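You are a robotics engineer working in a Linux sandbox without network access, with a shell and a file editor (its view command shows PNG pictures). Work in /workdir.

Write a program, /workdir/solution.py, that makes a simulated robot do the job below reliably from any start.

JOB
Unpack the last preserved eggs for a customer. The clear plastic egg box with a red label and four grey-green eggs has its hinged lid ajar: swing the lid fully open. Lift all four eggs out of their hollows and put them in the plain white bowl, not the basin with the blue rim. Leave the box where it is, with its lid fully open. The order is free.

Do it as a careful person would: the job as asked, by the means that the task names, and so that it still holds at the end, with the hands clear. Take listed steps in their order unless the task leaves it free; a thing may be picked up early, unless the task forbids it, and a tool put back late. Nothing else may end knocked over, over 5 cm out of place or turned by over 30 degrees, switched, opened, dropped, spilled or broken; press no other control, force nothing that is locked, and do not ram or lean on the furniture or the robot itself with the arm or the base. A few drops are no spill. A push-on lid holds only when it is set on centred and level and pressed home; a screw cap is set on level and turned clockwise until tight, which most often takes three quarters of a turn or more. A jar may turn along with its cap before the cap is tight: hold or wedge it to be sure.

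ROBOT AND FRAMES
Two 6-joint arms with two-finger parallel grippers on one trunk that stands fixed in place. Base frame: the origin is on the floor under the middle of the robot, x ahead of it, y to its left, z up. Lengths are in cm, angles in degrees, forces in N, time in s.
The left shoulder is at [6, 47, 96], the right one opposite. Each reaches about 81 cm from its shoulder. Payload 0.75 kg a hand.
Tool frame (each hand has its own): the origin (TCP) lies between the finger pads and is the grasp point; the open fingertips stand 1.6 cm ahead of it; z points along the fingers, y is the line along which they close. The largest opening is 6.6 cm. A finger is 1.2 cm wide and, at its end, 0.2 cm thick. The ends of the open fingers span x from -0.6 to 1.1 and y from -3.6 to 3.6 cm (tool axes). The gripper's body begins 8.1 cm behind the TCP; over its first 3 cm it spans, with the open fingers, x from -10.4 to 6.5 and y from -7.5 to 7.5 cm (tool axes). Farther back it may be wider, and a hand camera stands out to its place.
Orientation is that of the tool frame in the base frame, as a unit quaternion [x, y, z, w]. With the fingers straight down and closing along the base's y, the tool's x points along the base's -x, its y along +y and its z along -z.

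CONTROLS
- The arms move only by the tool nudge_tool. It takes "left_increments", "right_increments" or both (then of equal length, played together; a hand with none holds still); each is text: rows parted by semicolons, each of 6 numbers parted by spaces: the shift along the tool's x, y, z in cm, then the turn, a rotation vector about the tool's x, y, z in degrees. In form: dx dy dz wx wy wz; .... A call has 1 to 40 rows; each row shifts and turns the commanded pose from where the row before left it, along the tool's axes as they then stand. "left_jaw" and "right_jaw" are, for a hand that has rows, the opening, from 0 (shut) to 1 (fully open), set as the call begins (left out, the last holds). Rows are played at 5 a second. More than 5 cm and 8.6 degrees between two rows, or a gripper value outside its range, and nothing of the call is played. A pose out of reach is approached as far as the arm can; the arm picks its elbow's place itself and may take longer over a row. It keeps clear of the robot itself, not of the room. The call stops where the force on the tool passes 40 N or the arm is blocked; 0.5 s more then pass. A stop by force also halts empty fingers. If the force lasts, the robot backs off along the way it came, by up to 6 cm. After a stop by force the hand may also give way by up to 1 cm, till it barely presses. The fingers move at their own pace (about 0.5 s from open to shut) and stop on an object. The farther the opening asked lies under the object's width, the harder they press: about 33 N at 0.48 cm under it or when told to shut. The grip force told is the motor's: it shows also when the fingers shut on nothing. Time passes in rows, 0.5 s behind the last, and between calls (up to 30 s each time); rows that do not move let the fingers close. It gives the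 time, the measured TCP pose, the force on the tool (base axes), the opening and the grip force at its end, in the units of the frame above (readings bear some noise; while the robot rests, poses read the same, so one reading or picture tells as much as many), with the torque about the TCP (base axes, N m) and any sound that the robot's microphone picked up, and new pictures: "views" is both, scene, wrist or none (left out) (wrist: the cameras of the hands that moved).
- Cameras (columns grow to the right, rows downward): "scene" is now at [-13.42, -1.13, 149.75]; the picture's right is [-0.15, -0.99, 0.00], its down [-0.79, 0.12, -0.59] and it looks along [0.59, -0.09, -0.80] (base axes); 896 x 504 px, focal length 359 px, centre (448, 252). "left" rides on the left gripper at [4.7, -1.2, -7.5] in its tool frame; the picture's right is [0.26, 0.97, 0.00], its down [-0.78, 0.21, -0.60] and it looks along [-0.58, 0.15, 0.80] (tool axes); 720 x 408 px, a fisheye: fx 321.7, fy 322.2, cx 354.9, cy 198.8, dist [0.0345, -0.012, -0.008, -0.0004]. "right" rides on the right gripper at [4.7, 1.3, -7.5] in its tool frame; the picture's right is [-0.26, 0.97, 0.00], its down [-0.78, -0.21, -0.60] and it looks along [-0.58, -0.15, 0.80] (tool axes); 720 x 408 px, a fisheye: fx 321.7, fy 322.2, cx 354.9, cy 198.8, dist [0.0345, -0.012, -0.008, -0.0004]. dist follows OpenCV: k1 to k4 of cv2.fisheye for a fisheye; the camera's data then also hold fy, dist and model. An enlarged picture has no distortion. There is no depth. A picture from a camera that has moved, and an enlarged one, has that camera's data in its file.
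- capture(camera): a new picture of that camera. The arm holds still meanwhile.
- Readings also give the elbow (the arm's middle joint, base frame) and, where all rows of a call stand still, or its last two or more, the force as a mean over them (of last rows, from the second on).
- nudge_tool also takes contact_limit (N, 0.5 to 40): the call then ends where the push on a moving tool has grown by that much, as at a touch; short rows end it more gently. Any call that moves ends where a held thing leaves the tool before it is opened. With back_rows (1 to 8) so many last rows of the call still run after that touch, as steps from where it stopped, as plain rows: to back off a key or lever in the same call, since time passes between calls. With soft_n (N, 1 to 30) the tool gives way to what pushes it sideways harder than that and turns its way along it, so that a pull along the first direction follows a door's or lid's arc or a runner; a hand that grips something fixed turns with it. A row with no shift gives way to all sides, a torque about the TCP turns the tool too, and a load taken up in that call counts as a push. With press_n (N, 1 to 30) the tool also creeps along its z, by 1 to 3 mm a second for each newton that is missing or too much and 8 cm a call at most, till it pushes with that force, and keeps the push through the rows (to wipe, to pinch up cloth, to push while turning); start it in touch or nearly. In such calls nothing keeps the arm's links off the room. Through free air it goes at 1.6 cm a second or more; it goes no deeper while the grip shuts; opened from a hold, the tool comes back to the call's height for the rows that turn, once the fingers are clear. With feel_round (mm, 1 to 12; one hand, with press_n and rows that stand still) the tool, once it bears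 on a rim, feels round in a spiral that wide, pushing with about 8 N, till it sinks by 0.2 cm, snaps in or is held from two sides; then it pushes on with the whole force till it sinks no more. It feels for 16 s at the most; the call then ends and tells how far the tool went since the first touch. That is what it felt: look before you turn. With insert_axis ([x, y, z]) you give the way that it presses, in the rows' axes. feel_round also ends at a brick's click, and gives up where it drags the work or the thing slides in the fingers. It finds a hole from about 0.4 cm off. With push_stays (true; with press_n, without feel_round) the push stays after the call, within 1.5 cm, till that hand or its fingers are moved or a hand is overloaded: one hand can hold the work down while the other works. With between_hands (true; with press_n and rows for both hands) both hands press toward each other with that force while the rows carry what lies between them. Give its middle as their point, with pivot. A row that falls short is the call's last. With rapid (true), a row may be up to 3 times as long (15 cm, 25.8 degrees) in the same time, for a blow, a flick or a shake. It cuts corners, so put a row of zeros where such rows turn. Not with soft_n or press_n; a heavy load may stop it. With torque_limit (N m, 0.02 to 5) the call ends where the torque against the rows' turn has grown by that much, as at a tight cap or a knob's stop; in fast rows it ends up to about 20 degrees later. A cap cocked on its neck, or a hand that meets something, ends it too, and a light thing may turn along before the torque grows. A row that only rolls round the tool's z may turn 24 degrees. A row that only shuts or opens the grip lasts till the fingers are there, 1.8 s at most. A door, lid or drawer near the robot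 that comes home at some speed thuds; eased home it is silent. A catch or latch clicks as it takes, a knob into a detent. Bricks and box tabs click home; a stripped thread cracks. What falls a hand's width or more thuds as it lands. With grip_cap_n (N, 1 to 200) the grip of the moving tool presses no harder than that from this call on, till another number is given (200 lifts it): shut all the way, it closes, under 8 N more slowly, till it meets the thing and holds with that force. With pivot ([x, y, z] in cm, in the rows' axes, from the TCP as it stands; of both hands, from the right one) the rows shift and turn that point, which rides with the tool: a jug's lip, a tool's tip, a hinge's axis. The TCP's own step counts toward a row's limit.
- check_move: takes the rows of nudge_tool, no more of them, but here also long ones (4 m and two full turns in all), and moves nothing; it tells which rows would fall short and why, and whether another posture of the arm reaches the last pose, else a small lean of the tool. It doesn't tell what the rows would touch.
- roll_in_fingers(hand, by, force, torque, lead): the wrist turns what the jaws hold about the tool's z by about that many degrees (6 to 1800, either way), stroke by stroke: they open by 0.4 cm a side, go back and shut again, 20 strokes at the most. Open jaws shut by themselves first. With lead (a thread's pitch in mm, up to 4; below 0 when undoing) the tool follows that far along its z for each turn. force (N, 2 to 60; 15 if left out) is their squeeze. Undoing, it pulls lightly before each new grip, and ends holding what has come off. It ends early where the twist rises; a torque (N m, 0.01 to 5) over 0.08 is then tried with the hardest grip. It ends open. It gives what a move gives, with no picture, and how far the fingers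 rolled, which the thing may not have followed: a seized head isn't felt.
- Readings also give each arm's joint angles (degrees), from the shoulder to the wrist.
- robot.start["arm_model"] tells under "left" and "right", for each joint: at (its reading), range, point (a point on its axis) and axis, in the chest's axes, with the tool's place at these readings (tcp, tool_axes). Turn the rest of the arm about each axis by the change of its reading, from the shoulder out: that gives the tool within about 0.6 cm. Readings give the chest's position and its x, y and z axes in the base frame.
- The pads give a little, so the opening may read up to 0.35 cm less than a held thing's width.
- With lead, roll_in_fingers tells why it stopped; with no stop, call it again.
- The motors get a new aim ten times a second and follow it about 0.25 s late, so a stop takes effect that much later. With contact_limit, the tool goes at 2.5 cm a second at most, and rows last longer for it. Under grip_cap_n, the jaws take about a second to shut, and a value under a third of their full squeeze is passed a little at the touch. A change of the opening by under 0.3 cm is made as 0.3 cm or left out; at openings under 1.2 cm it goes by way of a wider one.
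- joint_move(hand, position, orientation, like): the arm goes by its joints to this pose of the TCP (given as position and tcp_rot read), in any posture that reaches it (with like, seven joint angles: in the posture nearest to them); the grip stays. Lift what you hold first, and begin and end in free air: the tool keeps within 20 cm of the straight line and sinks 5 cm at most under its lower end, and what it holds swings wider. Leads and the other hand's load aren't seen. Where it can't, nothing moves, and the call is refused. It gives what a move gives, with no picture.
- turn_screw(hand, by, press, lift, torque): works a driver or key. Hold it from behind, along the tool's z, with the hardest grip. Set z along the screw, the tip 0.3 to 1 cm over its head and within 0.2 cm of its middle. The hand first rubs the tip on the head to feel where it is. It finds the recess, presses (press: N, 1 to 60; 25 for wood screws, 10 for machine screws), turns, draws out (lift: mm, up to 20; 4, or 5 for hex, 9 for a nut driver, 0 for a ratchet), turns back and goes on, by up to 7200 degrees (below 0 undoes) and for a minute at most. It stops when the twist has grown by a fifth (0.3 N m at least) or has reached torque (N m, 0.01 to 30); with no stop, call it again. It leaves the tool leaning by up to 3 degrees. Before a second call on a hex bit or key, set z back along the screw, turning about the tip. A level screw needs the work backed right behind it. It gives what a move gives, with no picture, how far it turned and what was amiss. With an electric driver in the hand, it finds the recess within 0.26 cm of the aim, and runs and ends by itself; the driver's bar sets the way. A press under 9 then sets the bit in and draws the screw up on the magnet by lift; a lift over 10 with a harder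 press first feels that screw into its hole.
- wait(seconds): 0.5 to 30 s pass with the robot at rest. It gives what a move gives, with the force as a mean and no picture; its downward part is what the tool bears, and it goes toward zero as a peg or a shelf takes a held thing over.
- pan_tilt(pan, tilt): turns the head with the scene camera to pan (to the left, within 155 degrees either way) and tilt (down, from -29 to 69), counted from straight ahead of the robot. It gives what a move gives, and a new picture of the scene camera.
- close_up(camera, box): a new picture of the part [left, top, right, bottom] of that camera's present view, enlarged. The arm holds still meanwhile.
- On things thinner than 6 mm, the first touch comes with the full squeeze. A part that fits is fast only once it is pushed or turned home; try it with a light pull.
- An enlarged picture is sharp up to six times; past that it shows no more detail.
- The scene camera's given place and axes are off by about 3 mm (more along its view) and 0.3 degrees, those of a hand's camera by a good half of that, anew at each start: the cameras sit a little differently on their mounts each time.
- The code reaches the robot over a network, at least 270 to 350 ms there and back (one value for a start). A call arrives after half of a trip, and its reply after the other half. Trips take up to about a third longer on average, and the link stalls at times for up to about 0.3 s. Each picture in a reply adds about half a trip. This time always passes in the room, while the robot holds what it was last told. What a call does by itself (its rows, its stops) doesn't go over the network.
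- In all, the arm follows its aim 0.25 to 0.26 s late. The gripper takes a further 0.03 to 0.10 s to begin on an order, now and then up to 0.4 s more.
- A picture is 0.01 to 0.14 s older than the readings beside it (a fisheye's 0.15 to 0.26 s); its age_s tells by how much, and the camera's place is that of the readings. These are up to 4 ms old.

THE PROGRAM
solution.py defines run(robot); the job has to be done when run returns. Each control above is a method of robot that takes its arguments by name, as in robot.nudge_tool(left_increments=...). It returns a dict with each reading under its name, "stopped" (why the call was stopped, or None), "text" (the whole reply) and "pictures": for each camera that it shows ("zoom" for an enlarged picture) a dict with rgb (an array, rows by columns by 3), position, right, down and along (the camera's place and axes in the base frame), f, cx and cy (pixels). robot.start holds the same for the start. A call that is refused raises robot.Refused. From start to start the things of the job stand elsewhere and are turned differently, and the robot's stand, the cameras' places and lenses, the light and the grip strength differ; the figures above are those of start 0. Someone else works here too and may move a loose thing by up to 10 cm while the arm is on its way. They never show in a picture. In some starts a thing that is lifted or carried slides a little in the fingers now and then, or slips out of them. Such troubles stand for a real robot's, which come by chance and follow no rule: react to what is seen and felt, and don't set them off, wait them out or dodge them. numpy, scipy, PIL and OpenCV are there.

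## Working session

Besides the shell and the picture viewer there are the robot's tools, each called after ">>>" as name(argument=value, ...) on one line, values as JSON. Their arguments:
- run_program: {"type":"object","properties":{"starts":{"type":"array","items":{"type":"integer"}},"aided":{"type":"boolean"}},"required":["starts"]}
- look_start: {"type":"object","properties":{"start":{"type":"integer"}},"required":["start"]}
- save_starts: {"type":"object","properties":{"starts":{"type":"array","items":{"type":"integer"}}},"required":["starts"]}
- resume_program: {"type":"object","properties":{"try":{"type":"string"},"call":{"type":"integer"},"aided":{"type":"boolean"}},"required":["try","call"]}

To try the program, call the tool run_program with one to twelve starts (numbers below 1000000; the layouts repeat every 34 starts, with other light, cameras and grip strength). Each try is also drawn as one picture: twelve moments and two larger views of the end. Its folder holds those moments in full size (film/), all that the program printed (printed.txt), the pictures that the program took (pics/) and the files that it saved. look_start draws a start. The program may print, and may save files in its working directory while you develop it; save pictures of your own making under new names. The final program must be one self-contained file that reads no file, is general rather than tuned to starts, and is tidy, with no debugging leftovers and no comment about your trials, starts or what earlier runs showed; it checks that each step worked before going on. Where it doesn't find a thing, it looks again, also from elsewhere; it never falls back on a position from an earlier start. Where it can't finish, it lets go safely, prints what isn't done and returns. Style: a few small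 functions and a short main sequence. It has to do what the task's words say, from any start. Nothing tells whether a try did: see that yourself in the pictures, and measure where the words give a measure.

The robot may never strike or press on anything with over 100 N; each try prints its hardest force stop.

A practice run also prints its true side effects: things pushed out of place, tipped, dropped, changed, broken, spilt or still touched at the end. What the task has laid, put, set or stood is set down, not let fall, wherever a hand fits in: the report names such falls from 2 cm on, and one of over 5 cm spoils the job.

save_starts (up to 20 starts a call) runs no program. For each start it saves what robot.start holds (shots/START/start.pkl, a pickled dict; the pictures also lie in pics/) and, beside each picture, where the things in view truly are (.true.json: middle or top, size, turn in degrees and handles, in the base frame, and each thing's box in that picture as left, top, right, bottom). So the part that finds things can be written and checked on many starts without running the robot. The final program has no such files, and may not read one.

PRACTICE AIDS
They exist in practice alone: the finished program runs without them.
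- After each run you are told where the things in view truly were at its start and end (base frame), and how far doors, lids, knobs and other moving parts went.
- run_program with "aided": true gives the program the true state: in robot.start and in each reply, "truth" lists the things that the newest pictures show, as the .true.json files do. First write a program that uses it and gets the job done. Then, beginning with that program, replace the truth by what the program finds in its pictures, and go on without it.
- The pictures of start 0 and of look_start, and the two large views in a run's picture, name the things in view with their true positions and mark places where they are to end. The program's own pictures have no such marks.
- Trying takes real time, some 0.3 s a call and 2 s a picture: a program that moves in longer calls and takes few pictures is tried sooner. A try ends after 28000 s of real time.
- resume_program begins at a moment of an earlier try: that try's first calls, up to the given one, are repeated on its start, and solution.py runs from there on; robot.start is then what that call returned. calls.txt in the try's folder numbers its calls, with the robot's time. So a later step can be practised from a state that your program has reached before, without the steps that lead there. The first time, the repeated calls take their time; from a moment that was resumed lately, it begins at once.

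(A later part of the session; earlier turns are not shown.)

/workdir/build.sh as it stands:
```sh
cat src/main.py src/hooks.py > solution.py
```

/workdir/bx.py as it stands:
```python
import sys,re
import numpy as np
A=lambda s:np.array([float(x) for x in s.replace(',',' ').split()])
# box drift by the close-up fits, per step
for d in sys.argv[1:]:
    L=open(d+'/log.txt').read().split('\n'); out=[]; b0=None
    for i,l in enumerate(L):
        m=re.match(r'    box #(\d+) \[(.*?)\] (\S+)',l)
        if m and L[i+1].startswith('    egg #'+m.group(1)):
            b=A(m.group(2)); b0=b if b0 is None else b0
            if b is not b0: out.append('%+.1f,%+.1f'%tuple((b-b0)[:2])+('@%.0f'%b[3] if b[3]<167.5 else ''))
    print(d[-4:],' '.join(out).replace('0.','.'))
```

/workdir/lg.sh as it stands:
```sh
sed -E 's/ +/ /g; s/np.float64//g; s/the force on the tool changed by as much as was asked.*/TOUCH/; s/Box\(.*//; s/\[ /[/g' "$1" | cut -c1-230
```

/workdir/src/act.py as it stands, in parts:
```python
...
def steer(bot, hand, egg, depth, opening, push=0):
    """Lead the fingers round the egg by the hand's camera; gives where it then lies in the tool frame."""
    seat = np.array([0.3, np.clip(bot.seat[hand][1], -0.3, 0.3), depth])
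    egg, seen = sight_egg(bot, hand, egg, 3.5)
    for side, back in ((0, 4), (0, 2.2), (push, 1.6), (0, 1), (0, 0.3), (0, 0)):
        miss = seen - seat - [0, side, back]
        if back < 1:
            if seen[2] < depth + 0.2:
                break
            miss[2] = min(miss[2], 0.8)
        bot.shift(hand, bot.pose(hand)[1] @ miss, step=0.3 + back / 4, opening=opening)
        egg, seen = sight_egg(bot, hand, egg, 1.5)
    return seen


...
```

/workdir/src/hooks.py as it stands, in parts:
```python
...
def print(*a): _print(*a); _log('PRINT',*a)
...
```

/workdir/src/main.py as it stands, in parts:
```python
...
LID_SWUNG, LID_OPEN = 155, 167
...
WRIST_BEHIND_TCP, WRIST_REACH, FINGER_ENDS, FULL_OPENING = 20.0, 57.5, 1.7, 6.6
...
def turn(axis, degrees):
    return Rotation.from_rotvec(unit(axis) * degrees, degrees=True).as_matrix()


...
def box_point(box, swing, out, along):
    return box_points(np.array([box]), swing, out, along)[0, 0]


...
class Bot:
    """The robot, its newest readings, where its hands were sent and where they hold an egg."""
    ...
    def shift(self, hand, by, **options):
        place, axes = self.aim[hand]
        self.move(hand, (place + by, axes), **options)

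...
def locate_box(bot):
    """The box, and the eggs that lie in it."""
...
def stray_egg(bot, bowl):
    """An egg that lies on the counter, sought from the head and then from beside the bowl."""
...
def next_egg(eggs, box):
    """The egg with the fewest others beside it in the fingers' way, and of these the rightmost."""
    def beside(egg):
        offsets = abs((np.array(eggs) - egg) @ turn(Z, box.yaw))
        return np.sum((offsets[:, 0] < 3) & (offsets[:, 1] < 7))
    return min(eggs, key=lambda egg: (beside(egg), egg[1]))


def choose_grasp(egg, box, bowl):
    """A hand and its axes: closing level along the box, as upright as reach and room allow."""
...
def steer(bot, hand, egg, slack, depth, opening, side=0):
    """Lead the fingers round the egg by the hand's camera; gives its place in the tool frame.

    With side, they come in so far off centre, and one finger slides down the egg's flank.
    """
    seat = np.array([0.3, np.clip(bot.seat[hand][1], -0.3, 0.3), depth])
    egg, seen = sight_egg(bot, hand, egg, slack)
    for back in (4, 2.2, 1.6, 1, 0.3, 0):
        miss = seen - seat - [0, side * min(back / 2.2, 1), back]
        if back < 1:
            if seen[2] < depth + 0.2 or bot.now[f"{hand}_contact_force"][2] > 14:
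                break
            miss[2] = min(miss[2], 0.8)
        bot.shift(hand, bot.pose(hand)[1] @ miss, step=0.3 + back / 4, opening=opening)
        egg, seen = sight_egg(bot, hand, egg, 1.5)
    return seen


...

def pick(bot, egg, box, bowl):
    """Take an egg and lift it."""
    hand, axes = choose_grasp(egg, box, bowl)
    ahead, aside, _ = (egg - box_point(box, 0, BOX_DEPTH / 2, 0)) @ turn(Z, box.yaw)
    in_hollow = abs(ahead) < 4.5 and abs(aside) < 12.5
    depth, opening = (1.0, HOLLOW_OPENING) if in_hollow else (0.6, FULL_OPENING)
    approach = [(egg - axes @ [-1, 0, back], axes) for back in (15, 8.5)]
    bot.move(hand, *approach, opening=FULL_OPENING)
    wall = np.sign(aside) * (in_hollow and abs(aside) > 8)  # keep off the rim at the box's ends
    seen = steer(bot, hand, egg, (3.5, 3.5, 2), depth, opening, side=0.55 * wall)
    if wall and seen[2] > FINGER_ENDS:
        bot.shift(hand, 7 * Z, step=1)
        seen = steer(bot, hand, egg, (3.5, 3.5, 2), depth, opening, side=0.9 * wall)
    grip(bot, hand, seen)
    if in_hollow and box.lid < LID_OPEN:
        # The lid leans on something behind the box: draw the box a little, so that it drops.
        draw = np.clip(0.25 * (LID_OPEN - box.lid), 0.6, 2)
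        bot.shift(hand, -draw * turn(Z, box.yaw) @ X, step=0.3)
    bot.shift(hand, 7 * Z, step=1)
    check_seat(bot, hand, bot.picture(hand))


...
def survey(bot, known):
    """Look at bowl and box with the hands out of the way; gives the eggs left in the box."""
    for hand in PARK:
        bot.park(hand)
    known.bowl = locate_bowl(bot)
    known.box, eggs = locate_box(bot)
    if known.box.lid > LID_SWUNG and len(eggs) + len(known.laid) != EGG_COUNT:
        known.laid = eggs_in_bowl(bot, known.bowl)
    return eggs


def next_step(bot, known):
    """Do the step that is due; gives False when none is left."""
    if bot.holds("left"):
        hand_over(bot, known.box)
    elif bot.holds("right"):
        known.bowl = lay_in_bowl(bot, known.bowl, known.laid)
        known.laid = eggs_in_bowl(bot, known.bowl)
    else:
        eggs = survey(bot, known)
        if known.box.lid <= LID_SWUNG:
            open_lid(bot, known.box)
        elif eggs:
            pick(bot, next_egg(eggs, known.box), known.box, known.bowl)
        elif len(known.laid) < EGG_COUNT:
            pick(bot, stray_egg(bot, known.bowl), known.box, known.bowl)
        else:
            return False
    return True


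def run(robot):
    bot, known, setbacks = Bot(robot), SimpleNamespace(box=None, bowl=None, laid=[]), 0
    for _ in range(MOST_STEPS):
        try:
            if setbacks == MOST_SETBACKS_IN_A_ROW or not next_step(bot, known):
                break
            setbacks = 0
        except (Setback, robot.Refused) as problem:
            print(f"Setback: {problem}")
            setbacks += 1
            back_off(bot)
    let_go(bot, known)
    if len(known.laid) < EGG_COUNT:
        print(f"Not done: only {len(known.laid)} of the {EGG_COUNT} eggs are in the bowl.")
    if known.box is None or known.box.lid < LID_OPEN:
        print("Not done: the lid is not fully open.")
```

```bash
cd /workdir; python bx.py runs/023_*; cat runs/023_*/printed.txt | sort | uniq -c; bash lg.sh runs/023_start2058/log.txt | grep -v "^ box\|^ bowl\|^ egg" | head -150
```

```text
2052 +.1,-.1 +.1,-.1 -.0,+.8 -.6,+.4 -.9,+.8
2053 -.2,-.1 -.2,-.2 -.1,+.4 -.1,+.3 -.3,+.4
2054 -.2,+.1 -.1,+.1 -.3,+.5 -.4,+.6 -1.0,+.6
2055 -.1,-.0 -.2,+.2 -.5,+.4 -1.4,+.4 -1.6,+.7
2056 -.3,+.0 -.3,+.1 -.2,+.9 -.2,+1.0 -.6,+1.3
2057 -.2,-.1 -.4,+.0 -.8,+.1 -1.6,-.2 -2.6,+1.0
2058 -.2,-.0 -.5,+1.0 -.6,+2.0 -.9,+2.3 -2.0,+1.9
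2059 -.1,-.0 -.3,+.1 -.7,+.0 -1.2,+.7 -1.5,+.8
2060 -.3,+.0 -.0,-.2 -.8,-.2 -.8,-.3 -.9,-.2
2061 -.3,+.0 -.3,+.1 -.2,+.9 -.4,+1.0 -.8,+1.3
2062 -.1,+.0 -.2,+.2 -.4,+1.4 -.9,+2.0 -1.5,+2.3
2063 -.2,+.0 -.2,+.0 -.3,+.1 -.4,+.2 -.6,+.2
 #1 3s l [26.53 45.19 113.83] F [12 -3 8] w 6.59 0.1 
 #2 6s r [27.28 -43.08 112.03] F [11 3 7] w 6.59 0.1 
open_lid 
 #6 16s l [36.51 23.51 90.84] F [-8 10 4] w 0.0 18.4 
 #8 20s l [43.46 23.38 90.91] F [-11 8 4] w 0.0 17.7 
 #9 27s l [62.34 23.06 88.29] F [-1 0 6] w 0.0 18.5 
 #10 29s l [51.63 23.33 101.12] F [1 0 -8] w 0.0 18.1 
 #11 32s l [26.37 44.93 113.61] F [12 -2 9] w 0.0 17.8 
pick [51.66 11.8 87.4 ] 
 grasp left z [0.16 0. -0.99] x [-0.99 -0.01 -0.16]
 #15 43s l [49.23 11.47 96.51] F [4 -5 7] w 6.55 0.0 
 in tool [-1.27 0.89 9.58]
 #17 45s l [51.68 12.39 92.06] F [2 -3 6] w 4.64 0.0 
 in tool [0.72 -0.35 5.01]
 #19 48s l [51.69 11.98 90.43] F [5 -4 8] w 4.68 0.9 
 in tool [0.54 -0.17 3.35]
 #21 50s l [51.57 12.02 89.43] F [5 -3 7] w 4.64 0.3 
 in tool [0.26 0.29 2.46]
 #23 52s l [51.57 11.97 89.11] F [3 -5 7] w 4.68 0.7 
 in tool [0.28 0.33 2.01]
 #25 54s l [51.59 12.13 88.47] F [9 -11 13] w 4.68 0.4 
 in tool [0.19 0.35 1.41]
 #27 56s l [51.79 12.51 88.13] F [4 -5 9] w 4.75 2.7 
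 in tool [0.22 0.3 0.98]
 #29 63s l [51.81 12.57 88.02] F [-3 1 7] w 4.61 9.4 
 #30 66s l [51.67 13.1 92.05] F [-6 4 -10] w 4.54 9.1 
 seat left [0.22 0.37 1.02]
hand_over 
 #32 72s l [49.48 2.84 99.61] F [-22 13 -3] w 4.54 9.3 
 #33 76s r [49.94 -5.44 104.29] F [-19 -12 -4] w 6.59 0.0 
 in tool [-0.98 2.61 8.87]
 #35 79s r [51.14 -0.39 103.99] F [-24 -16 -7] w 6.59 0.1 
 in tool [0.12 -0.3 4.59]
 #37 81s r [51.23 0.98 102.64] F [-23 -17 -4] w 6.59 0.1 
 in tool [0.2 -0.04 2.74]
 #39 83s r [51.19 1.39 102.38] F [-24 -17 -4] w 6.59 0.0 
 in tool [0.14 -0.11 2.24]
 #41 85s r [51.26 1.73 101.77] F [-24 -17 -4] w 6.59 0.0 
 in tool [0.2 0.18 1.5 ]
 #43 87s r [51.17 2.13 101.53] F [-24 -18 -4] w 6.59 0.1 
 in tool [0.09 0.14 1.05]
 #45 89s r [51.07 2.41 101.55] F [-8 -7 1] w 6.59 0.0 
 in tool [-0.04 -0.08 0.86]
 #47 93s r [51.23 2.37 101.17] F [3 1 4] w 4.75 9.3 
 #48 95s l [49.73 2.86 99.55] F [6 -2 4] w 6.59 0.1 
 #49 97s l [50. 10.75 103.83] F [22 -11 0] w 6.59 0.0 
 seat right [-0.02 0.25 0.86]
 #51 102s l [26.21 44.82 113.23] F [3 -1 -9] w 6.59 0.0 
lay_in_bowl [45.9 -22.62 93.5 ]
 #52 106s r [40.27 -22.64 102.59] F [18 11 3] w 4.72 9.7 
 spot [-1.75 0. -5.35]
 #54 108s r [43.12 -22.43 99.8 ] F [-15 -9 -4] w 4.72 9.4 
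 seat right [-0.04 0.17 0.68]
 #56 112s r [43.95 -21.94 92.67] F [3 3 5] w 4.72 9.7 
 #57 114s r [43.53 -22.3 91.33] F [4 4 5] w 4.72 9.4 
 #58 116s r [43.55 -22.28 90.56] F [1 2 6] w 4.72 9.8 
 #59 118s r [43.41 -22.37 89.57] F [2 2 6] w 4.72 10.1 
 #60 120s r [43.4 -22.4 89.57] F [-6 -5 -2] w 5.94 0.0 
 #61 122s r [43.28 -22.57 98.55] F [0 0 -9] w 5.94 0.1 
 -> lay_in_bowl [45.27 -22.11 93.77]
eggs_in_bowl [45.27 -22.11 93.77]
 #62 124s r [39.56 -22.19 103.02] F [16 10 3] w 5.94 0.0 
 laid #63 [[0.5, 1.7, -5.4]]
 #64 128s r [27.32 -42.96 111.78] F [11 3 6] w 5.94 0.0 
pick [46.21 7.01 87.4 ] 
 grasp left z [0.1 0. -0.99] x [-0.99 -0.04 -0.1 ]
 #68 139s l [44.27 6.79 96.34] F [2 -2 6] w 6.59 0.1 
 in tool [-1.52 0.74 9.71]
 #70 142s l [46.71 7.82 91.82] F [4 -5 7] w 4.72 0.1 
 in tool [0.85 -0.52 5. ]
 #72 144s l [46.49 7.55 90.01] F [-3 5 3] w 4.72 0.4 
 in tool [0.67 0.14 3.2 ]
 #74 146s l [46.12 7.84 88.82] F [10 -10 4] w 4.72 0.6 
 in tool [0.43 0.37 1.79]
 #76 148s l [45.89 8.06 88.38] F [20 -21 7] w 4.68 0.0 
 in tool [0.18 0.37 1.47]
 #78 150s l [45.89 8.07 88.38] F [17 -20 9] w 4.68 0.0 
 in tool [0.18 0.37 1.48]
 #80 152s l [45.92 8.07 88.39] F [16 -19 12] w 4.72 0.0 
 in tool [0.21 0.31 1.47]
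 #82 155s l [45.98 8.07 88.41] F [13 -14 9] w 4.54 9.5 
 #83 157s l [45.99 8.51 92.84] F [-2 3 -11] w 4.54 10.2 
 seat left [0.18 0.32 1.48]
hand_over 
 #85 163s l [49.25 3.19 99.91] F [-22 12 -3] w 4.54 9.9 
 #86 167s r [49.49 -5.62 104.34] F [-18 -12 -3] w 6.59 0.1 
 in tool [-1.19 2.88 8.82]
 #88 170s r [51.21 -0.48 104.22] F [-24 -17 -6] w 6.59 0.0 
 in tool [0.43 -0.32 5.03]
 #90 172s r [51. 1.14 102.56] F [-22 -17 -4] w 6.59 0.0 
 in tool [0.18 0.12 2.43]
 #92 174s r [51.2 1.47 102.44] F [-24 -18 -4] w 6.59 0.1 
 in tool [0.5 0. 1.89]
 #94 176s r [51.05 1.73 102.04] F [9 4 5] w 6.59 0.0 
 in tool [0.26 0.14 1.58]
 #96 178s r [50.95 2.22 101.47] F [-22 -18 -3] w 6.59 0.1 
 in tool [0.14 0.31 0.82]
 #98 180s r [50.95 2.41 101.37] F [-24 -18 -4] w 6.59 0.1 
 in tool [0.1 0.26 0.61]
 #100 184s r [51.1 2.45 101.27] F [-24 -19 0] w 4.72 9.7 
 #101 185s l [49.52 3.23 99.89] F [1 -1 4] w 6.59 0.1 
 #102 188s l [49.86 11.07 103.92] F [21 -11 0] w 6.59 0.0 
 seat right [0.16 0.35 0.69]
 #104 192s l [26.17 45.01 113.27] F [4 -1 -8] w 6.59 0.0 
lay_in_bowl [45.9 -22.6 93.5]
 #105 196s r [40.15 -22.48 102.54] F [17 11 3] w 4.68 10.2 
 spot [-0.78 -2.9 -3.95]
 #107 201s r [44.44 -24.99 99.5 ] F [-15 -8 -4] w 4.68 10.0 
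 seat right [0.22 0.09 0.44]
 #109 204s r [45.02 -24.68 94.06] F [4 2 6] w 4.68 10.0 
 #110 206s r [44.68 -24.88 92.87] F [3 2 5] w 4.68 10.2 
 #111 208s r [44.44 -24.99 91.93] F [3 0 6] w 4.68 9.7 
 #112 210s r [44.6 -24.88 91.01] F [3 2 7] w 4.68 10.2 
 #113 212s r [44.57 -24.92 90.79] F [4 2 5] w 5.9 0.0 
 #114 215s r [44.5 -24.99 99.9 ] F [-1 1 -8] w 5.9 0.1 
 -> lay_in_bowl [45.21 -22.23 94.06]
eggs_in_bowl [45.21 -22.23 94.06]
 #115 218s r [39.43 -22.18 103.29] F [10 5 -1] w 5.9 0.1 
 laid #116 [[0.5, 2.0, -5.2], [-1.4, -2.3, -4.4]]
 #117 222s r [27.33 -43.02 111.88] F [12 4 6] w 5.9 0.0 
pick [45.5 14.25 87.4 ] 
 grasp left z [0. 0. -1.] x [-1. -0.01 0. ]
 #121 233s l [44.53 14.31 96.44] F [4 -3 7] w 6.59 0.1 
 in tool [-1.47 0.64 9.62]
 #123 235s l [46.16 14.41 91.62] F [-7 4 2] w 4.72 0.2 
 in tool [0.35 0.13 4.72]
 #125 237s l [46.38 14.29 90.44] F [4 -3 6] w 4.72 0.1 
 in tool [0.62 0.22 3.67]
 #127 239s l [46.25 14.2 89.34] F [4 -3 7] w 4.72 0.0 
 in tool [0.63 0.27 2.44]
 #129 242s l [45.94 14.17 88.73] F [6 -5 6] w 4.72 0.1 
 in tool [0.48 0.37 1.9 ]
 #131 244s l [45.77 14.11 88.3 ] F [15 -12 11] w 4.72 0.0 
 in tool [0.28 0.38 1.48]
 #133 246s l [45.82 14.07 88.3 ] F [14 -12 16] w 4.72 0.1 
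 in tool [0.26 0.37 1.48]
 #135 249s l [45.83 14.11 88.31] F [11 -9 16] w 4.5 8.8 
 #136 251s l [45.3 14.46 91.97] F [-1 0 -10] w 4.5 10.4 
 seat left [0.25 0.34 1.41]
hand_over 
 #138 257s l [49.15 3.15 100. ] F [-21 12 -4] w 4.5 10.1 
 #139 262s r [49.44 -5.55 104.65] F [-8 -6 1] w 6.59 0.1 
 in tool [-1.21 2.53 9.18]
 #141 264s r [51.05 -0.19 103.96] F [-24 -16 -7] w 6.59 0.1 
 in tool [0.39 -0.27 4.58]
 #143 266s r [50.81 1.06 102.62] F [-23 -17 -5] w 6.59 0.1 
 in tool [0.11 0.11 2.59]
 #145 268s r [51.05 1.47 102.28] F [-24 -18 -5] w 6.59 0.0 
 in tool [0.32 0.1 2.02]
 #147 270s r [50.98 1.86 102.04] F [-23 -18 -3] w 6.59 0.1 
```

```bash
cd /workdir; cat > pks.py <<'E'
import sys,re
# print only the pick parts of a log
for d in sys.argv[1:]:
    on=False; print('==',d)
    for l in open(d+'/log.txt'):
        if l.startswith('pick'): on=True
        if l.startswith(('hand_over','lay_in')): on=False
        if on and not re.match(r'    (egg|box|bowl) ',l):
            l=re.sub(r' +',' ',l.rstrip()).replace('[ ','[')
            l=re.sub(r'Box\(.*','',l)
            print(l if not l.startswith(' in tool') else '      '+l[8:], end='\n' if l.startswith((' in tool','pick',' seat',' grasp')) else '')
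E
python pks.py runs/023_start2057 runs/023_start2062
```

```text
== runs/023_start2057
pick [46.91 11.28 87.4 ] 
 grasp left z [0. 0. -1.] x [-1. -0. 0.]
 #15 42s l [46.03 11.21 96.27] F [3 -3 6] w 6.57 0.0       [-0.59 0.5 9.09]
 #17 44s l [46.74 11.5 92.32] F [3 -3 7] w 4.67 0.1       [0.07 0.18 5.42]
 #19 47s l [46.97 11.66 90.1 ] F [3 -2 6] w 4.67 0.1       [0.38 -0.01 3.08]
 #21 48s l [46.97 11.66 89.64] F [4 -4 6] w 4.69 0.2       [0.44 0.05 2.57]
 #23 50s l [46.88 11.72 89.03] F [4 -5 6] w 4.67 0.4       [0.29 0.09 2.03]
 #25 52s l [46.9 11.81 88.34] F [4 -4 5] w 4.67 0.1       [0.43 0.06 1.26]
 #27 54s l [46.92 11.82 88.29] F [14 -13 14] w 4.69 0.3       [0.36 0.03 1.22]
 #29 57s l [46.94 11.84 88.3 ] F [11 -10 13] w 4.41 9.2 #30 60s l [46.63 12.12 92.67] F [-5 3 -9] w 4.39 9.2 seat left [0.32 0.17 1.3 ]
pick [41.44 5.75 87.4 ] 
 grasp left z [0. 0. -1.] x [-1. -0.02 0. ]
 #68 131s l [40.48 5.9 96.44] F [3 -4 6] w 6.59 0.0       [-0.72 0.23 9.48]
 #70 134s l [41.47 6.27 91.95] F [2 -4 7] w 4.81 0.1       [0.32 -0.17 5.08]
 #72 136s l [41.43 6.39 90.09] F [1 -3 6] w 4.81 0.5       [0.29 -0.26 3.3 ]
 #74 138s l [41.49 6.35 89.3 ] F [2 -4 6] w 4.81 0.0       [0.4 -0. 2.31]
 #76 140s l [41.38 6.46 88.77] F [4 -5 6] w 4.81 0.1       [0.36 0. 1.83]
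 #78 142s l [41.4 6.48 88.44] F [2 -4 7] w 4.81 0.1       [0.35 0.01 1.5 ]
 #80 144s l [41.46 6.41 88.14] F [-1 3 8] w 4.81 0.1       [0.4 0.07 1.22]
 #82 148s l [41.45 6.42 88.05] F [-12 14 3] w 4.45 9.5 #83 150s l [41.17 6.6 92.38] F [-2 3 -8] w 4.41 9.5 seat left [0.29 0.15 1.1 ]
pick [40.73 11.69 87.4 ] 
 grasp left z [0. 0. -1.] x [-1. -0.02 0. ]
 #121 222s l [39.67 11.95 96.46] F [4 -2 7] w 6.59 0.0       [-0.76 0.09 9.32]
 #123 224s l [40.6 11.59 92.24] F [2 -1 6] w 4.81 0.2       [0.08 0.49 5.2 ]
 #125 227s l [41. 11.82 90.24] F [2 -3 6] w 4.81 0.1       [0.57 0.22 3.19]
 #127 229s l [40.78 12. 89.54] F [4 -4 5] w 4.81 0.1       [0.37 0.03 2.55]
 #129 231s l [40.9 11.91 89.17] F [3 -2 6] w 4.81 0.0       [0.49 0.13 2.13]
 #131 233s l [40.75 11.85 88.29] F [3 -2 8] w 4.81 0.0       [0.35 0.21 1.28]
 #133 235s l [40.76 11.83 88.26] F [6 -6 15] w 4.83 1.1       [0.35 0.21 1.21]
 #135 238s l [40.8 11.89 88.02] F [7 -8 10] w 4.45 10.0 #136 240s l [40.27 12.24 92.09] F [0 1 -11] w 4.41 8.8 seat left [0.38 0.15 0.9 ]
pick [40.09 16.36 87.4 ] 
 grasp left z [0. 0. -1.] x [-1. 0.02 0. ]
 #174 316s l [39.16 16.55 96.56] F [3 -2 7] w 6.59 0.0       [-0.71 0.21 9.74]
 #176 318s l [40.04 16.15 91.85] F [2 -2 5] w 4.86 0.1       [0.24 0.58 4.78]
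 #178 320s l [40.25 16.68 90.15] F [2 -2 7] w 4.86 0.0       [0.43 0.03 3.12]
 #180 322s l [40.23 16.72 89.53] F [3 -2 6] w 4.86 0.0       [0.44 -0.03 2.51]
 #182 324s l [40.15 16.55 89.12] F [3 -2 7] w 4.86 0.0       [0.4 0.13 2.12]
 #184 326s l [39.97 16.56 88.3 ] F [2 -2 6] w 4.86 0.0       [0.25 0.12 1.24]
 #186 328s l [39.97 16.58 87.86] F [-2 3 5] w 4.86 0.1       [0.23 0.06 0.77]
 #188 331s l [39.96 16.53 87.83] F [2 0 7] w 4.43 9.3 #189 333s l [39.69 16.73 92.86] F [0 0 -9] w 4.41 9.3 seat left [0.21 0.18 0.77]
== runs/023_start2062
pick [41.19 10.87 87.4 ] 
 grasp left z [0. 0. -1.] x [-1. -0. 0.]
 #15 40s l [40.35 10.82 96.35] F [3 -2 7] w 6.61 0.0       [-1.54 1.23 9.48]
 #17 42s l [42.1 11.88 91.94] F [2 -3 6] w 4.69 0.1       [0.42 -0.11 4.95]
 #19 45s l [42.14 11.86 90.22] F [3 -1 6] w 4.69 0.0       [0.52 -0.16 3.28]
 #21 47s l [41.94 11.8 89.5 ] F [2 -2 5] w 4.69 0.0       [0.35 -0.13 2.58]
 #23 49s l [41.87 11.63 88.92] F [2 -1 5] w 4.69 0.1       [0.32 0.01 2.02]
 #25 51s l [41.88 11.64 88.18] F [3 -2 5] w 4.69 0.1       [0.35 -0.05 1.23]
 #27 53s l [41.88 11.62 87.99] F [2 -2 6] w 4.69 0.1       [0.39 -0.03 1.01]
 #29 56s l [41.87 11.51 87.91] F [4 -4 6] w 4.44 8.6 #30 58s l [41.51 11.76 92.5 ] F [-1 1 -9] w 4.44 8.4 seat left [0.29 -0.04 1.01]
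pick [35.46 5.71 87.4 ] 
 grasp left z [0. 0. -1.] x [-1. -0.01 0. ]
 #68 132s l [34.49 5.68 96.37] F [2 -3 6] w 6.61 0.1       [-1.97 1.03 9.79]
 #70 135s l [36.69 7.15 91.64] F [2 -3 6] w 4.69 0.0       [0.67 -0.62 4.9 ]
 #72 137s l [36.61 7. 90.1 ] F [4 -4 4] w 4.72 0.1       [0.77 0.02 3.29]
 #74 139s l [35.94 7.69 88.51] F [6 -9 2] w 4.72 0.2       [0.43 -0.02 1.55]
 #76 141s l [35.75 7.92 88.21] F [12 -15 -1] w 4.69 0.4       [0.33 0.02 1.33]
 #78 143s l [35.68 8.04 88.15] F [11 -17 0] w 4.69 0.1       [0.27 0.01 1.29]
 #80 145s l [35.66 8.05 88.1 ] F [12 -16 2] w 4.69 0.0       [0.31 0. 1.16]
 #82 148s l [35.68 8.08 88.13] F [3 -7 0] w 4.58 8.5 #83 150s l [35.59 8.25 94.09] F [4 -7 -6] w 4.55 8.3 seat left [0.24 -0.03 1.17]
pick [34.84 12.98 87.4 ] 
 grasp left z [0. 0. -1.] x [-1. 0.02 0. ]
 #119 219s l [33.91 13.04 96.4 ] F [2 -1 6] w 6.58 0.0       [-1.63 1.13 9.45]
 #121 222s l [35.82 13.91 91.83] F [-6 5 0] w 4.65 0.1       [0.59 0.06 4.81]
 #123 224s l [35.69 14.11 90.35] F [2 -2 6] w 4.65 0.0       [0.39 -0.24 3.42]
 #125 226s l [35.69 13.92 89.59] F [2 -1 6] w 4.65 0.0       [0.49 -0.06 2.65]
 #127 228s l [35.53 13.91 88.99] F [2 -2 6] w 4.65 0.0       [0.42 0.02 2. ]
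 #129 230s l [35.43 13.99 88.31] F [0 1 8] w 4.65 0.0       [0.39 -0.03 1.32]
 #131 232s l [35.41 13.94 88.22] F [4 -4 13] w 4.69 0.1       [0.31 0.01 1.25]
 #133 235s l [35.43 13.94 88.21] F [5 -4 14] w 4.55 8.6 #134 238s l [35.02 14.17 93.09] F [0 1 -8] w 4.51 8.7 seat left [0.35 0.03 1.19]
pick [34.61 18.84 87.4 ] 
 grasp left z [0. 0. -1.] x [-1. 0.02 0. ]
 #170 311s l [33.53 18.9 96.45] F [1 -1 7] w 6.61 0.0       [-1.7 1.17 9.34]
 #172 314s l [35.67 19.76 92.1 ] F [0 -1 6] w 4.87 0.0       [0.59 0.11 5.15]
 #174 316s l [35.53 19.94 90.21] F [2 -2 7] w 4.87 0.0       [0.52 -0.18 3.3 ]
 #176 318s l [35.37 19.78 89.52] F [2 -1 6] w 4.87 0.0       [0.34 -0.03 2.68]
 #178 320s l [35.32 19.73 88.8 ] F [2 -1 6] w 4.87 0.1       [0.33 -0.05 1.9 ]
 #180 322s l [35.35 19.64 88.24] F [3 -1 9] w 4.87 0.2       [0.39 0. 1.27]
 #182 324s l [35.36 19.63 88.2 ] F [5 -3 14] w 4.87 0.8       [0.36 0.03 1.34]
 #184 332s l [35.4 19.53 88.23] F [5 -4 13] w 4.51 8.6 #185 334s l [34.87 19.87 93.22] F [3 -2 -8] w 4.44 8.7 seat left [0.41 -0.03 1.29]
```

```bash
cd /workdir; bash lg.sh runs/023_start2061/log.txt | awk '/^lay_in_bowl/{on=1} /^pick/{on=0} on' | grep -v "^ box" | head -90
```

```text
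lay_in_bowl [51.42 -24.02 93.5 ]
 #52 99s r [45.68 -23.76 102.36] F [14 8 0] w 4.44 9.8 
 bowl #53 [51.35 -22.97 93.39] 0.53
 spot [-1.75 0. -5.35]
 #54 101s r [49.68 -22.96 99.25] F [-17 -8 -5] w 4.44 9.9 
 bowl #55 [51.42 -23.09 93.44] 0.48
 egg #55 [49.34 -23.05 98.87] 0.78
 seat right [0.33 -0.09 0.38]
 #56 105s r [50.29 -22.74 91.82] F [3 2 5] w 4.44 9.7 
 #57 107s r [50.02 -23.03 90.51] F [4 3 4] w 4.44 9.3 
 #58 109s r [50.03 -23.03 89.84] F [2 1 4] w 4.44 9.8 
 #59 111s r [50.04 -23.03 88.8 ] F [2 2 6] w 4.44 9.1 
 #60 113s r [50.08 -23.13 88.78] F [2 0 1] w 5.64 0.1 
 #61 116s r [49.86 -23.24 97.42] F [0 1 -9] w 5.64 0.0 
 -> lay_in_bowl [51.42 -23.09 93.44]
eggs_in_bowl [51.42 -23.09 93.44]
 #62 118s r [45.89 -23.18 102.32] F [19 10 2] w 5.64 0.1 
 bowl #63 [51.35 -22.96 93.34] 0.59
 laid #63 [[-0.6, 0.0, -5.4]]
 #64 121s r [27.61 -43.16 111.75] F [9 3 6] w 5.64 0.1 
 bowl #65 [51.42 -24.02 93.5 ] 0.88
 egg #67 [45.51 5.42 87.4 ] 0.89
 egg #67 [45.17 16.22 87.4 ] 0.95
 egg #67 [44.96 10.76 87.4 ] 0.90
 egg #67 [44.46 13.33 87.4 ] 0.12
lay_in_bowl [51.42 -24.02 93.5 ]
 #105 189s r [45.77 -23.56 102.52] F [18 12 3] w 4.48 9.3 
 bowl #106 [51.36 -22.98 93.31] 0.53
 spot [3.75 0. -2.88]
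 #107 192s r [54.31 -23.24 99.03] F [-25 -11 -8] w 4.48 10.2 
 bowl #108 [51.4 -23.17 93.53] 0.34
 egg #108 [54.12 -23.27 98.71] 0.78
 seat right [0.19 -0.03 0.32]
 #109 195s r [55.46 -23.19 94.45] F [2 1 6] w 4.48 9.8 
 #110 197s r [55.38 -23.26 93.13] F [6 3 5] w 4.48 9.6 
 #111 199s r [55.38 -23.24 92.27] F [6 3 5] w 4.48 9.6 
 #112 201s r [55.39 -23.22 91.44] F [6 1 6] w 4.48 9.7 
 #113 203s r [55.36 -23.21 91.38] F [-11 -6 0] w 5.68 0.0 
 #114 205s r [53.63 -24.03 100.11] F [0 0 -7] w 5.68 0.0 
 -> lay_in_bowl [51.4 -23.17 93.53]
eggs_in_bowl [51.4 -23.17 93.53]
 #115 207s r [45.83 -23.2 102.61] F [20 11 7] w 5.68 0.0 
 bowl #116 [51.36 -22.96 93.31] 0.57
 laid #116 [[2.2, 0.9, -4.8], [-2.4, -0.3, -4.8]]
 #117 211s r [27.43 -43.22 111.96] F [10 3 5] w 5.68 0.0 
 bowl #118 [51.42 -24.02 93.5 ] 0.88
 egg #120 [45.21 17.15 87.4 ] 0.95
 egg #120 [44.91 12.18 87.4 ] 0.91
 egg #120 [44.32 32.24 87.4 ] 0.17
lay_in_bowl [51.42 -24.02 93.5 ]
 #158 278s r [45.8 -23.64 102.61] F [18 12 3] w 4.47 9.2 
 bowl #159 [51.34 -22.98 93.34] 0.53
 spot [0.97 -3.62 -3.01]
 #160 282s r [52.36 -26.92 99.25] F [-20 -8 -6] w 4.47 9.8 
 bowl #161 [51.18 -23.05 93.64] 0.30
 egg #161 [52.07 -26.48 98.95] 0.76
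 seat right [0.5 -0.16 0.31]
 #162 285s r [52.61 -26.91 94.32] F [0 1 5] w 4.47 9.6 
 #163 287s r [52.53 -26.98 93.29] F [4 2 5] w 4.47 9.7 
 #164 289s r [52.41 -27.13 92.27] F [3 3 5] w 4.47 9.7 
 #165 291s r [52.48 -27.14 91.32] F [3 1 6] w 4.47 9.5 
 #166 293s r [52.46 -27.11 91.29] F [-4 0 3] w 5.67 0.0 
 #167 295s r [52.5 -27.33 100.47] F [-3 -1 -7] w 5.67 0.1 
 -> lay_in_bowl [51.18 -23.05 93.64]
eggs_in_bowl [51.18 -23.05 93.64]
 #168 299s r [45.65 -23.01 102.74] F [13 7 3] w 5.67 0.1 
 bowl #169 [51.35 -22.99 93.3 ] 0.59
 laid #169 [[0.5, -3.6, -3.2], [2.2, 0.9, -4.8], [-2.1, -0.3, -5.2]]
 #170 303s r [27.5 -42.97 111.97] F [10 4 6] w 5.67 0.0 
 bowl #171 [51.23 -23.97 93.5 ] 0.88
 egg #173 [45.09 17.72 87.4 ] 0.94
 egg #173 [39.79 33.25 87.4 ] 0.19
lay_in_bowl [51.23 -23.97 93.5 ]
 #211 373s r [45.68 -23.6 102.71] F [18 12 4] w 4.49 9.0 
 bowl #212 [51.33 -22.99 93.37] 0.53
 spot [-1.04 3.86 -2.37]
 #213 378s r [50.37 -19.67 99.06] F [-14 -10 -4] w 4.49 9.1 
 bowl #214 [51.27 -23.1 93.21] 0.41
 egg #214 [50.21 -19.36 98.97] 0.63
 seat right [0.34 -0.07 0.09]
 #215 381s r [50.68 -19.4 94.44] F [3 1 6] w 4.49 9.4 
 #216 383s r [50.39 -19.47 92.96] F [7 4 4] w 4.49 9.3 
 #217 385s r [50.31 -19.49 92.06] F [6 3 4] w 4.49 8.6 
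 #218 386s r [50.41 -19.44 91.59] F [4 2 7] w 4.49 9.2 
 #219 388s r [50.53 -19.7 91.27] F [6 2 7] w 4.49 9.0 
 #220 390s r [50.41 -19.74 90.95] F [-1 0 3] w 5.69 0.0 
 #221 392s r [50.3 -19.77 100.97] F [-13 -8 -8] w 5.69 0.0 
 -> lay_in_bowl [51.27 -23.1 93.21]
eggs_in_bowl [51.27 -23.1 93.21]
 #222 396s r [45.64 -23.01 102.35] F [16 9 3] w 5.69 0.1 
```

```bash
cd /workdir; python - <<'E'
p='src/main.py'; s=open(p).read()
def rep(a,b):
    global s
    assert s.count(a)==1,(s.count(a),a); s=s.replace(a,b)
rep('''        miss = seen - seat - [0, side * min(back / 2.2, 1), back]
        if back < 1:
''','''        miss = seen - seat - [0, side, back]
        if back < 2 and opening < FULL_OPENING:
            miss[1] = 0  # narrow fingers touch the egg by now, and would only push it along
        if back < 1:
''')
rep('''def pick(bot, egg, box, bowl):
    """Take an egg and lift it."""
    hand, axes = choose_grasp(egg, box, bowl)
''','''def way_home(box, home):
    """How to draw the loose box back to its place, and off anything that its lid leans on."""
    ahead, aside, _ = (box_point(home, 0, 0, 0) - box_point(box, 0, 0, 0)) @ turn(Z, box.yaw)
    if box.lid < LID_OPEN:
        return np.array([-np.clip(0.25 * (LID_OPEN - box.lid), 0.6, 2), np.clip(aside, -1, 1), 0])
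    return np.array([np.clip(ahead - 1, 0, 1), np.clip(aside, -1, 1), 0])


def pick(bot, egg, known):
    """Take an egg and lift it."""
    box = known.box
    hand, axes = choose_grasp(egg, box, known.bowl)
''')
rep('''    if in_hollow and box.lid < LID_OPEN:
        # The lid leans on something behind the box: draw the box a little, so that it drops.
        draw = np.clip(0.25 * (LID_OPEN - box.lid), 0.6, 2)
        bot.shift(hand, -draw * turn(Z, box.yaw) @ X, step=0.3)
''','''    if in_hollow:
        bot.shift(hand, turn(Z, box.yaw) @ (way_home(box, known.home) + 0.5 * wall * Y), step=0.3)
''')
rep('''    known.box, eggs = locate_box(bot)
''','''    known.box, eggs = locate_box(bot)
    if known.home is None or np.linalg.norm(np.subtract(known.box, known.home)[:2]) > 3:
        known.home = known.box
''')
rep('next_egg(eggs, known.box), known.box, known.bowl)','next_egg(eggs, known.box), known)')
rep('stray_egg(bot, known.bowl), known.box, known.bowl)','stray_egg(bot, known.bowl), known)')
rep('''    bot, known, setbacks = Bot(robot), SimpleNamespace(box=None, bowl=None, laid=[]), 0
''','''    bot, setbacks = Bot(robot), 0
    known = SimpleNamespace(box=None, home=None, bowl=None, laid=[])
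''')
open(p,'w').write(s)
E
awk 'length>100' src/main.py; bash build.sh
```

```text
(no output)
```

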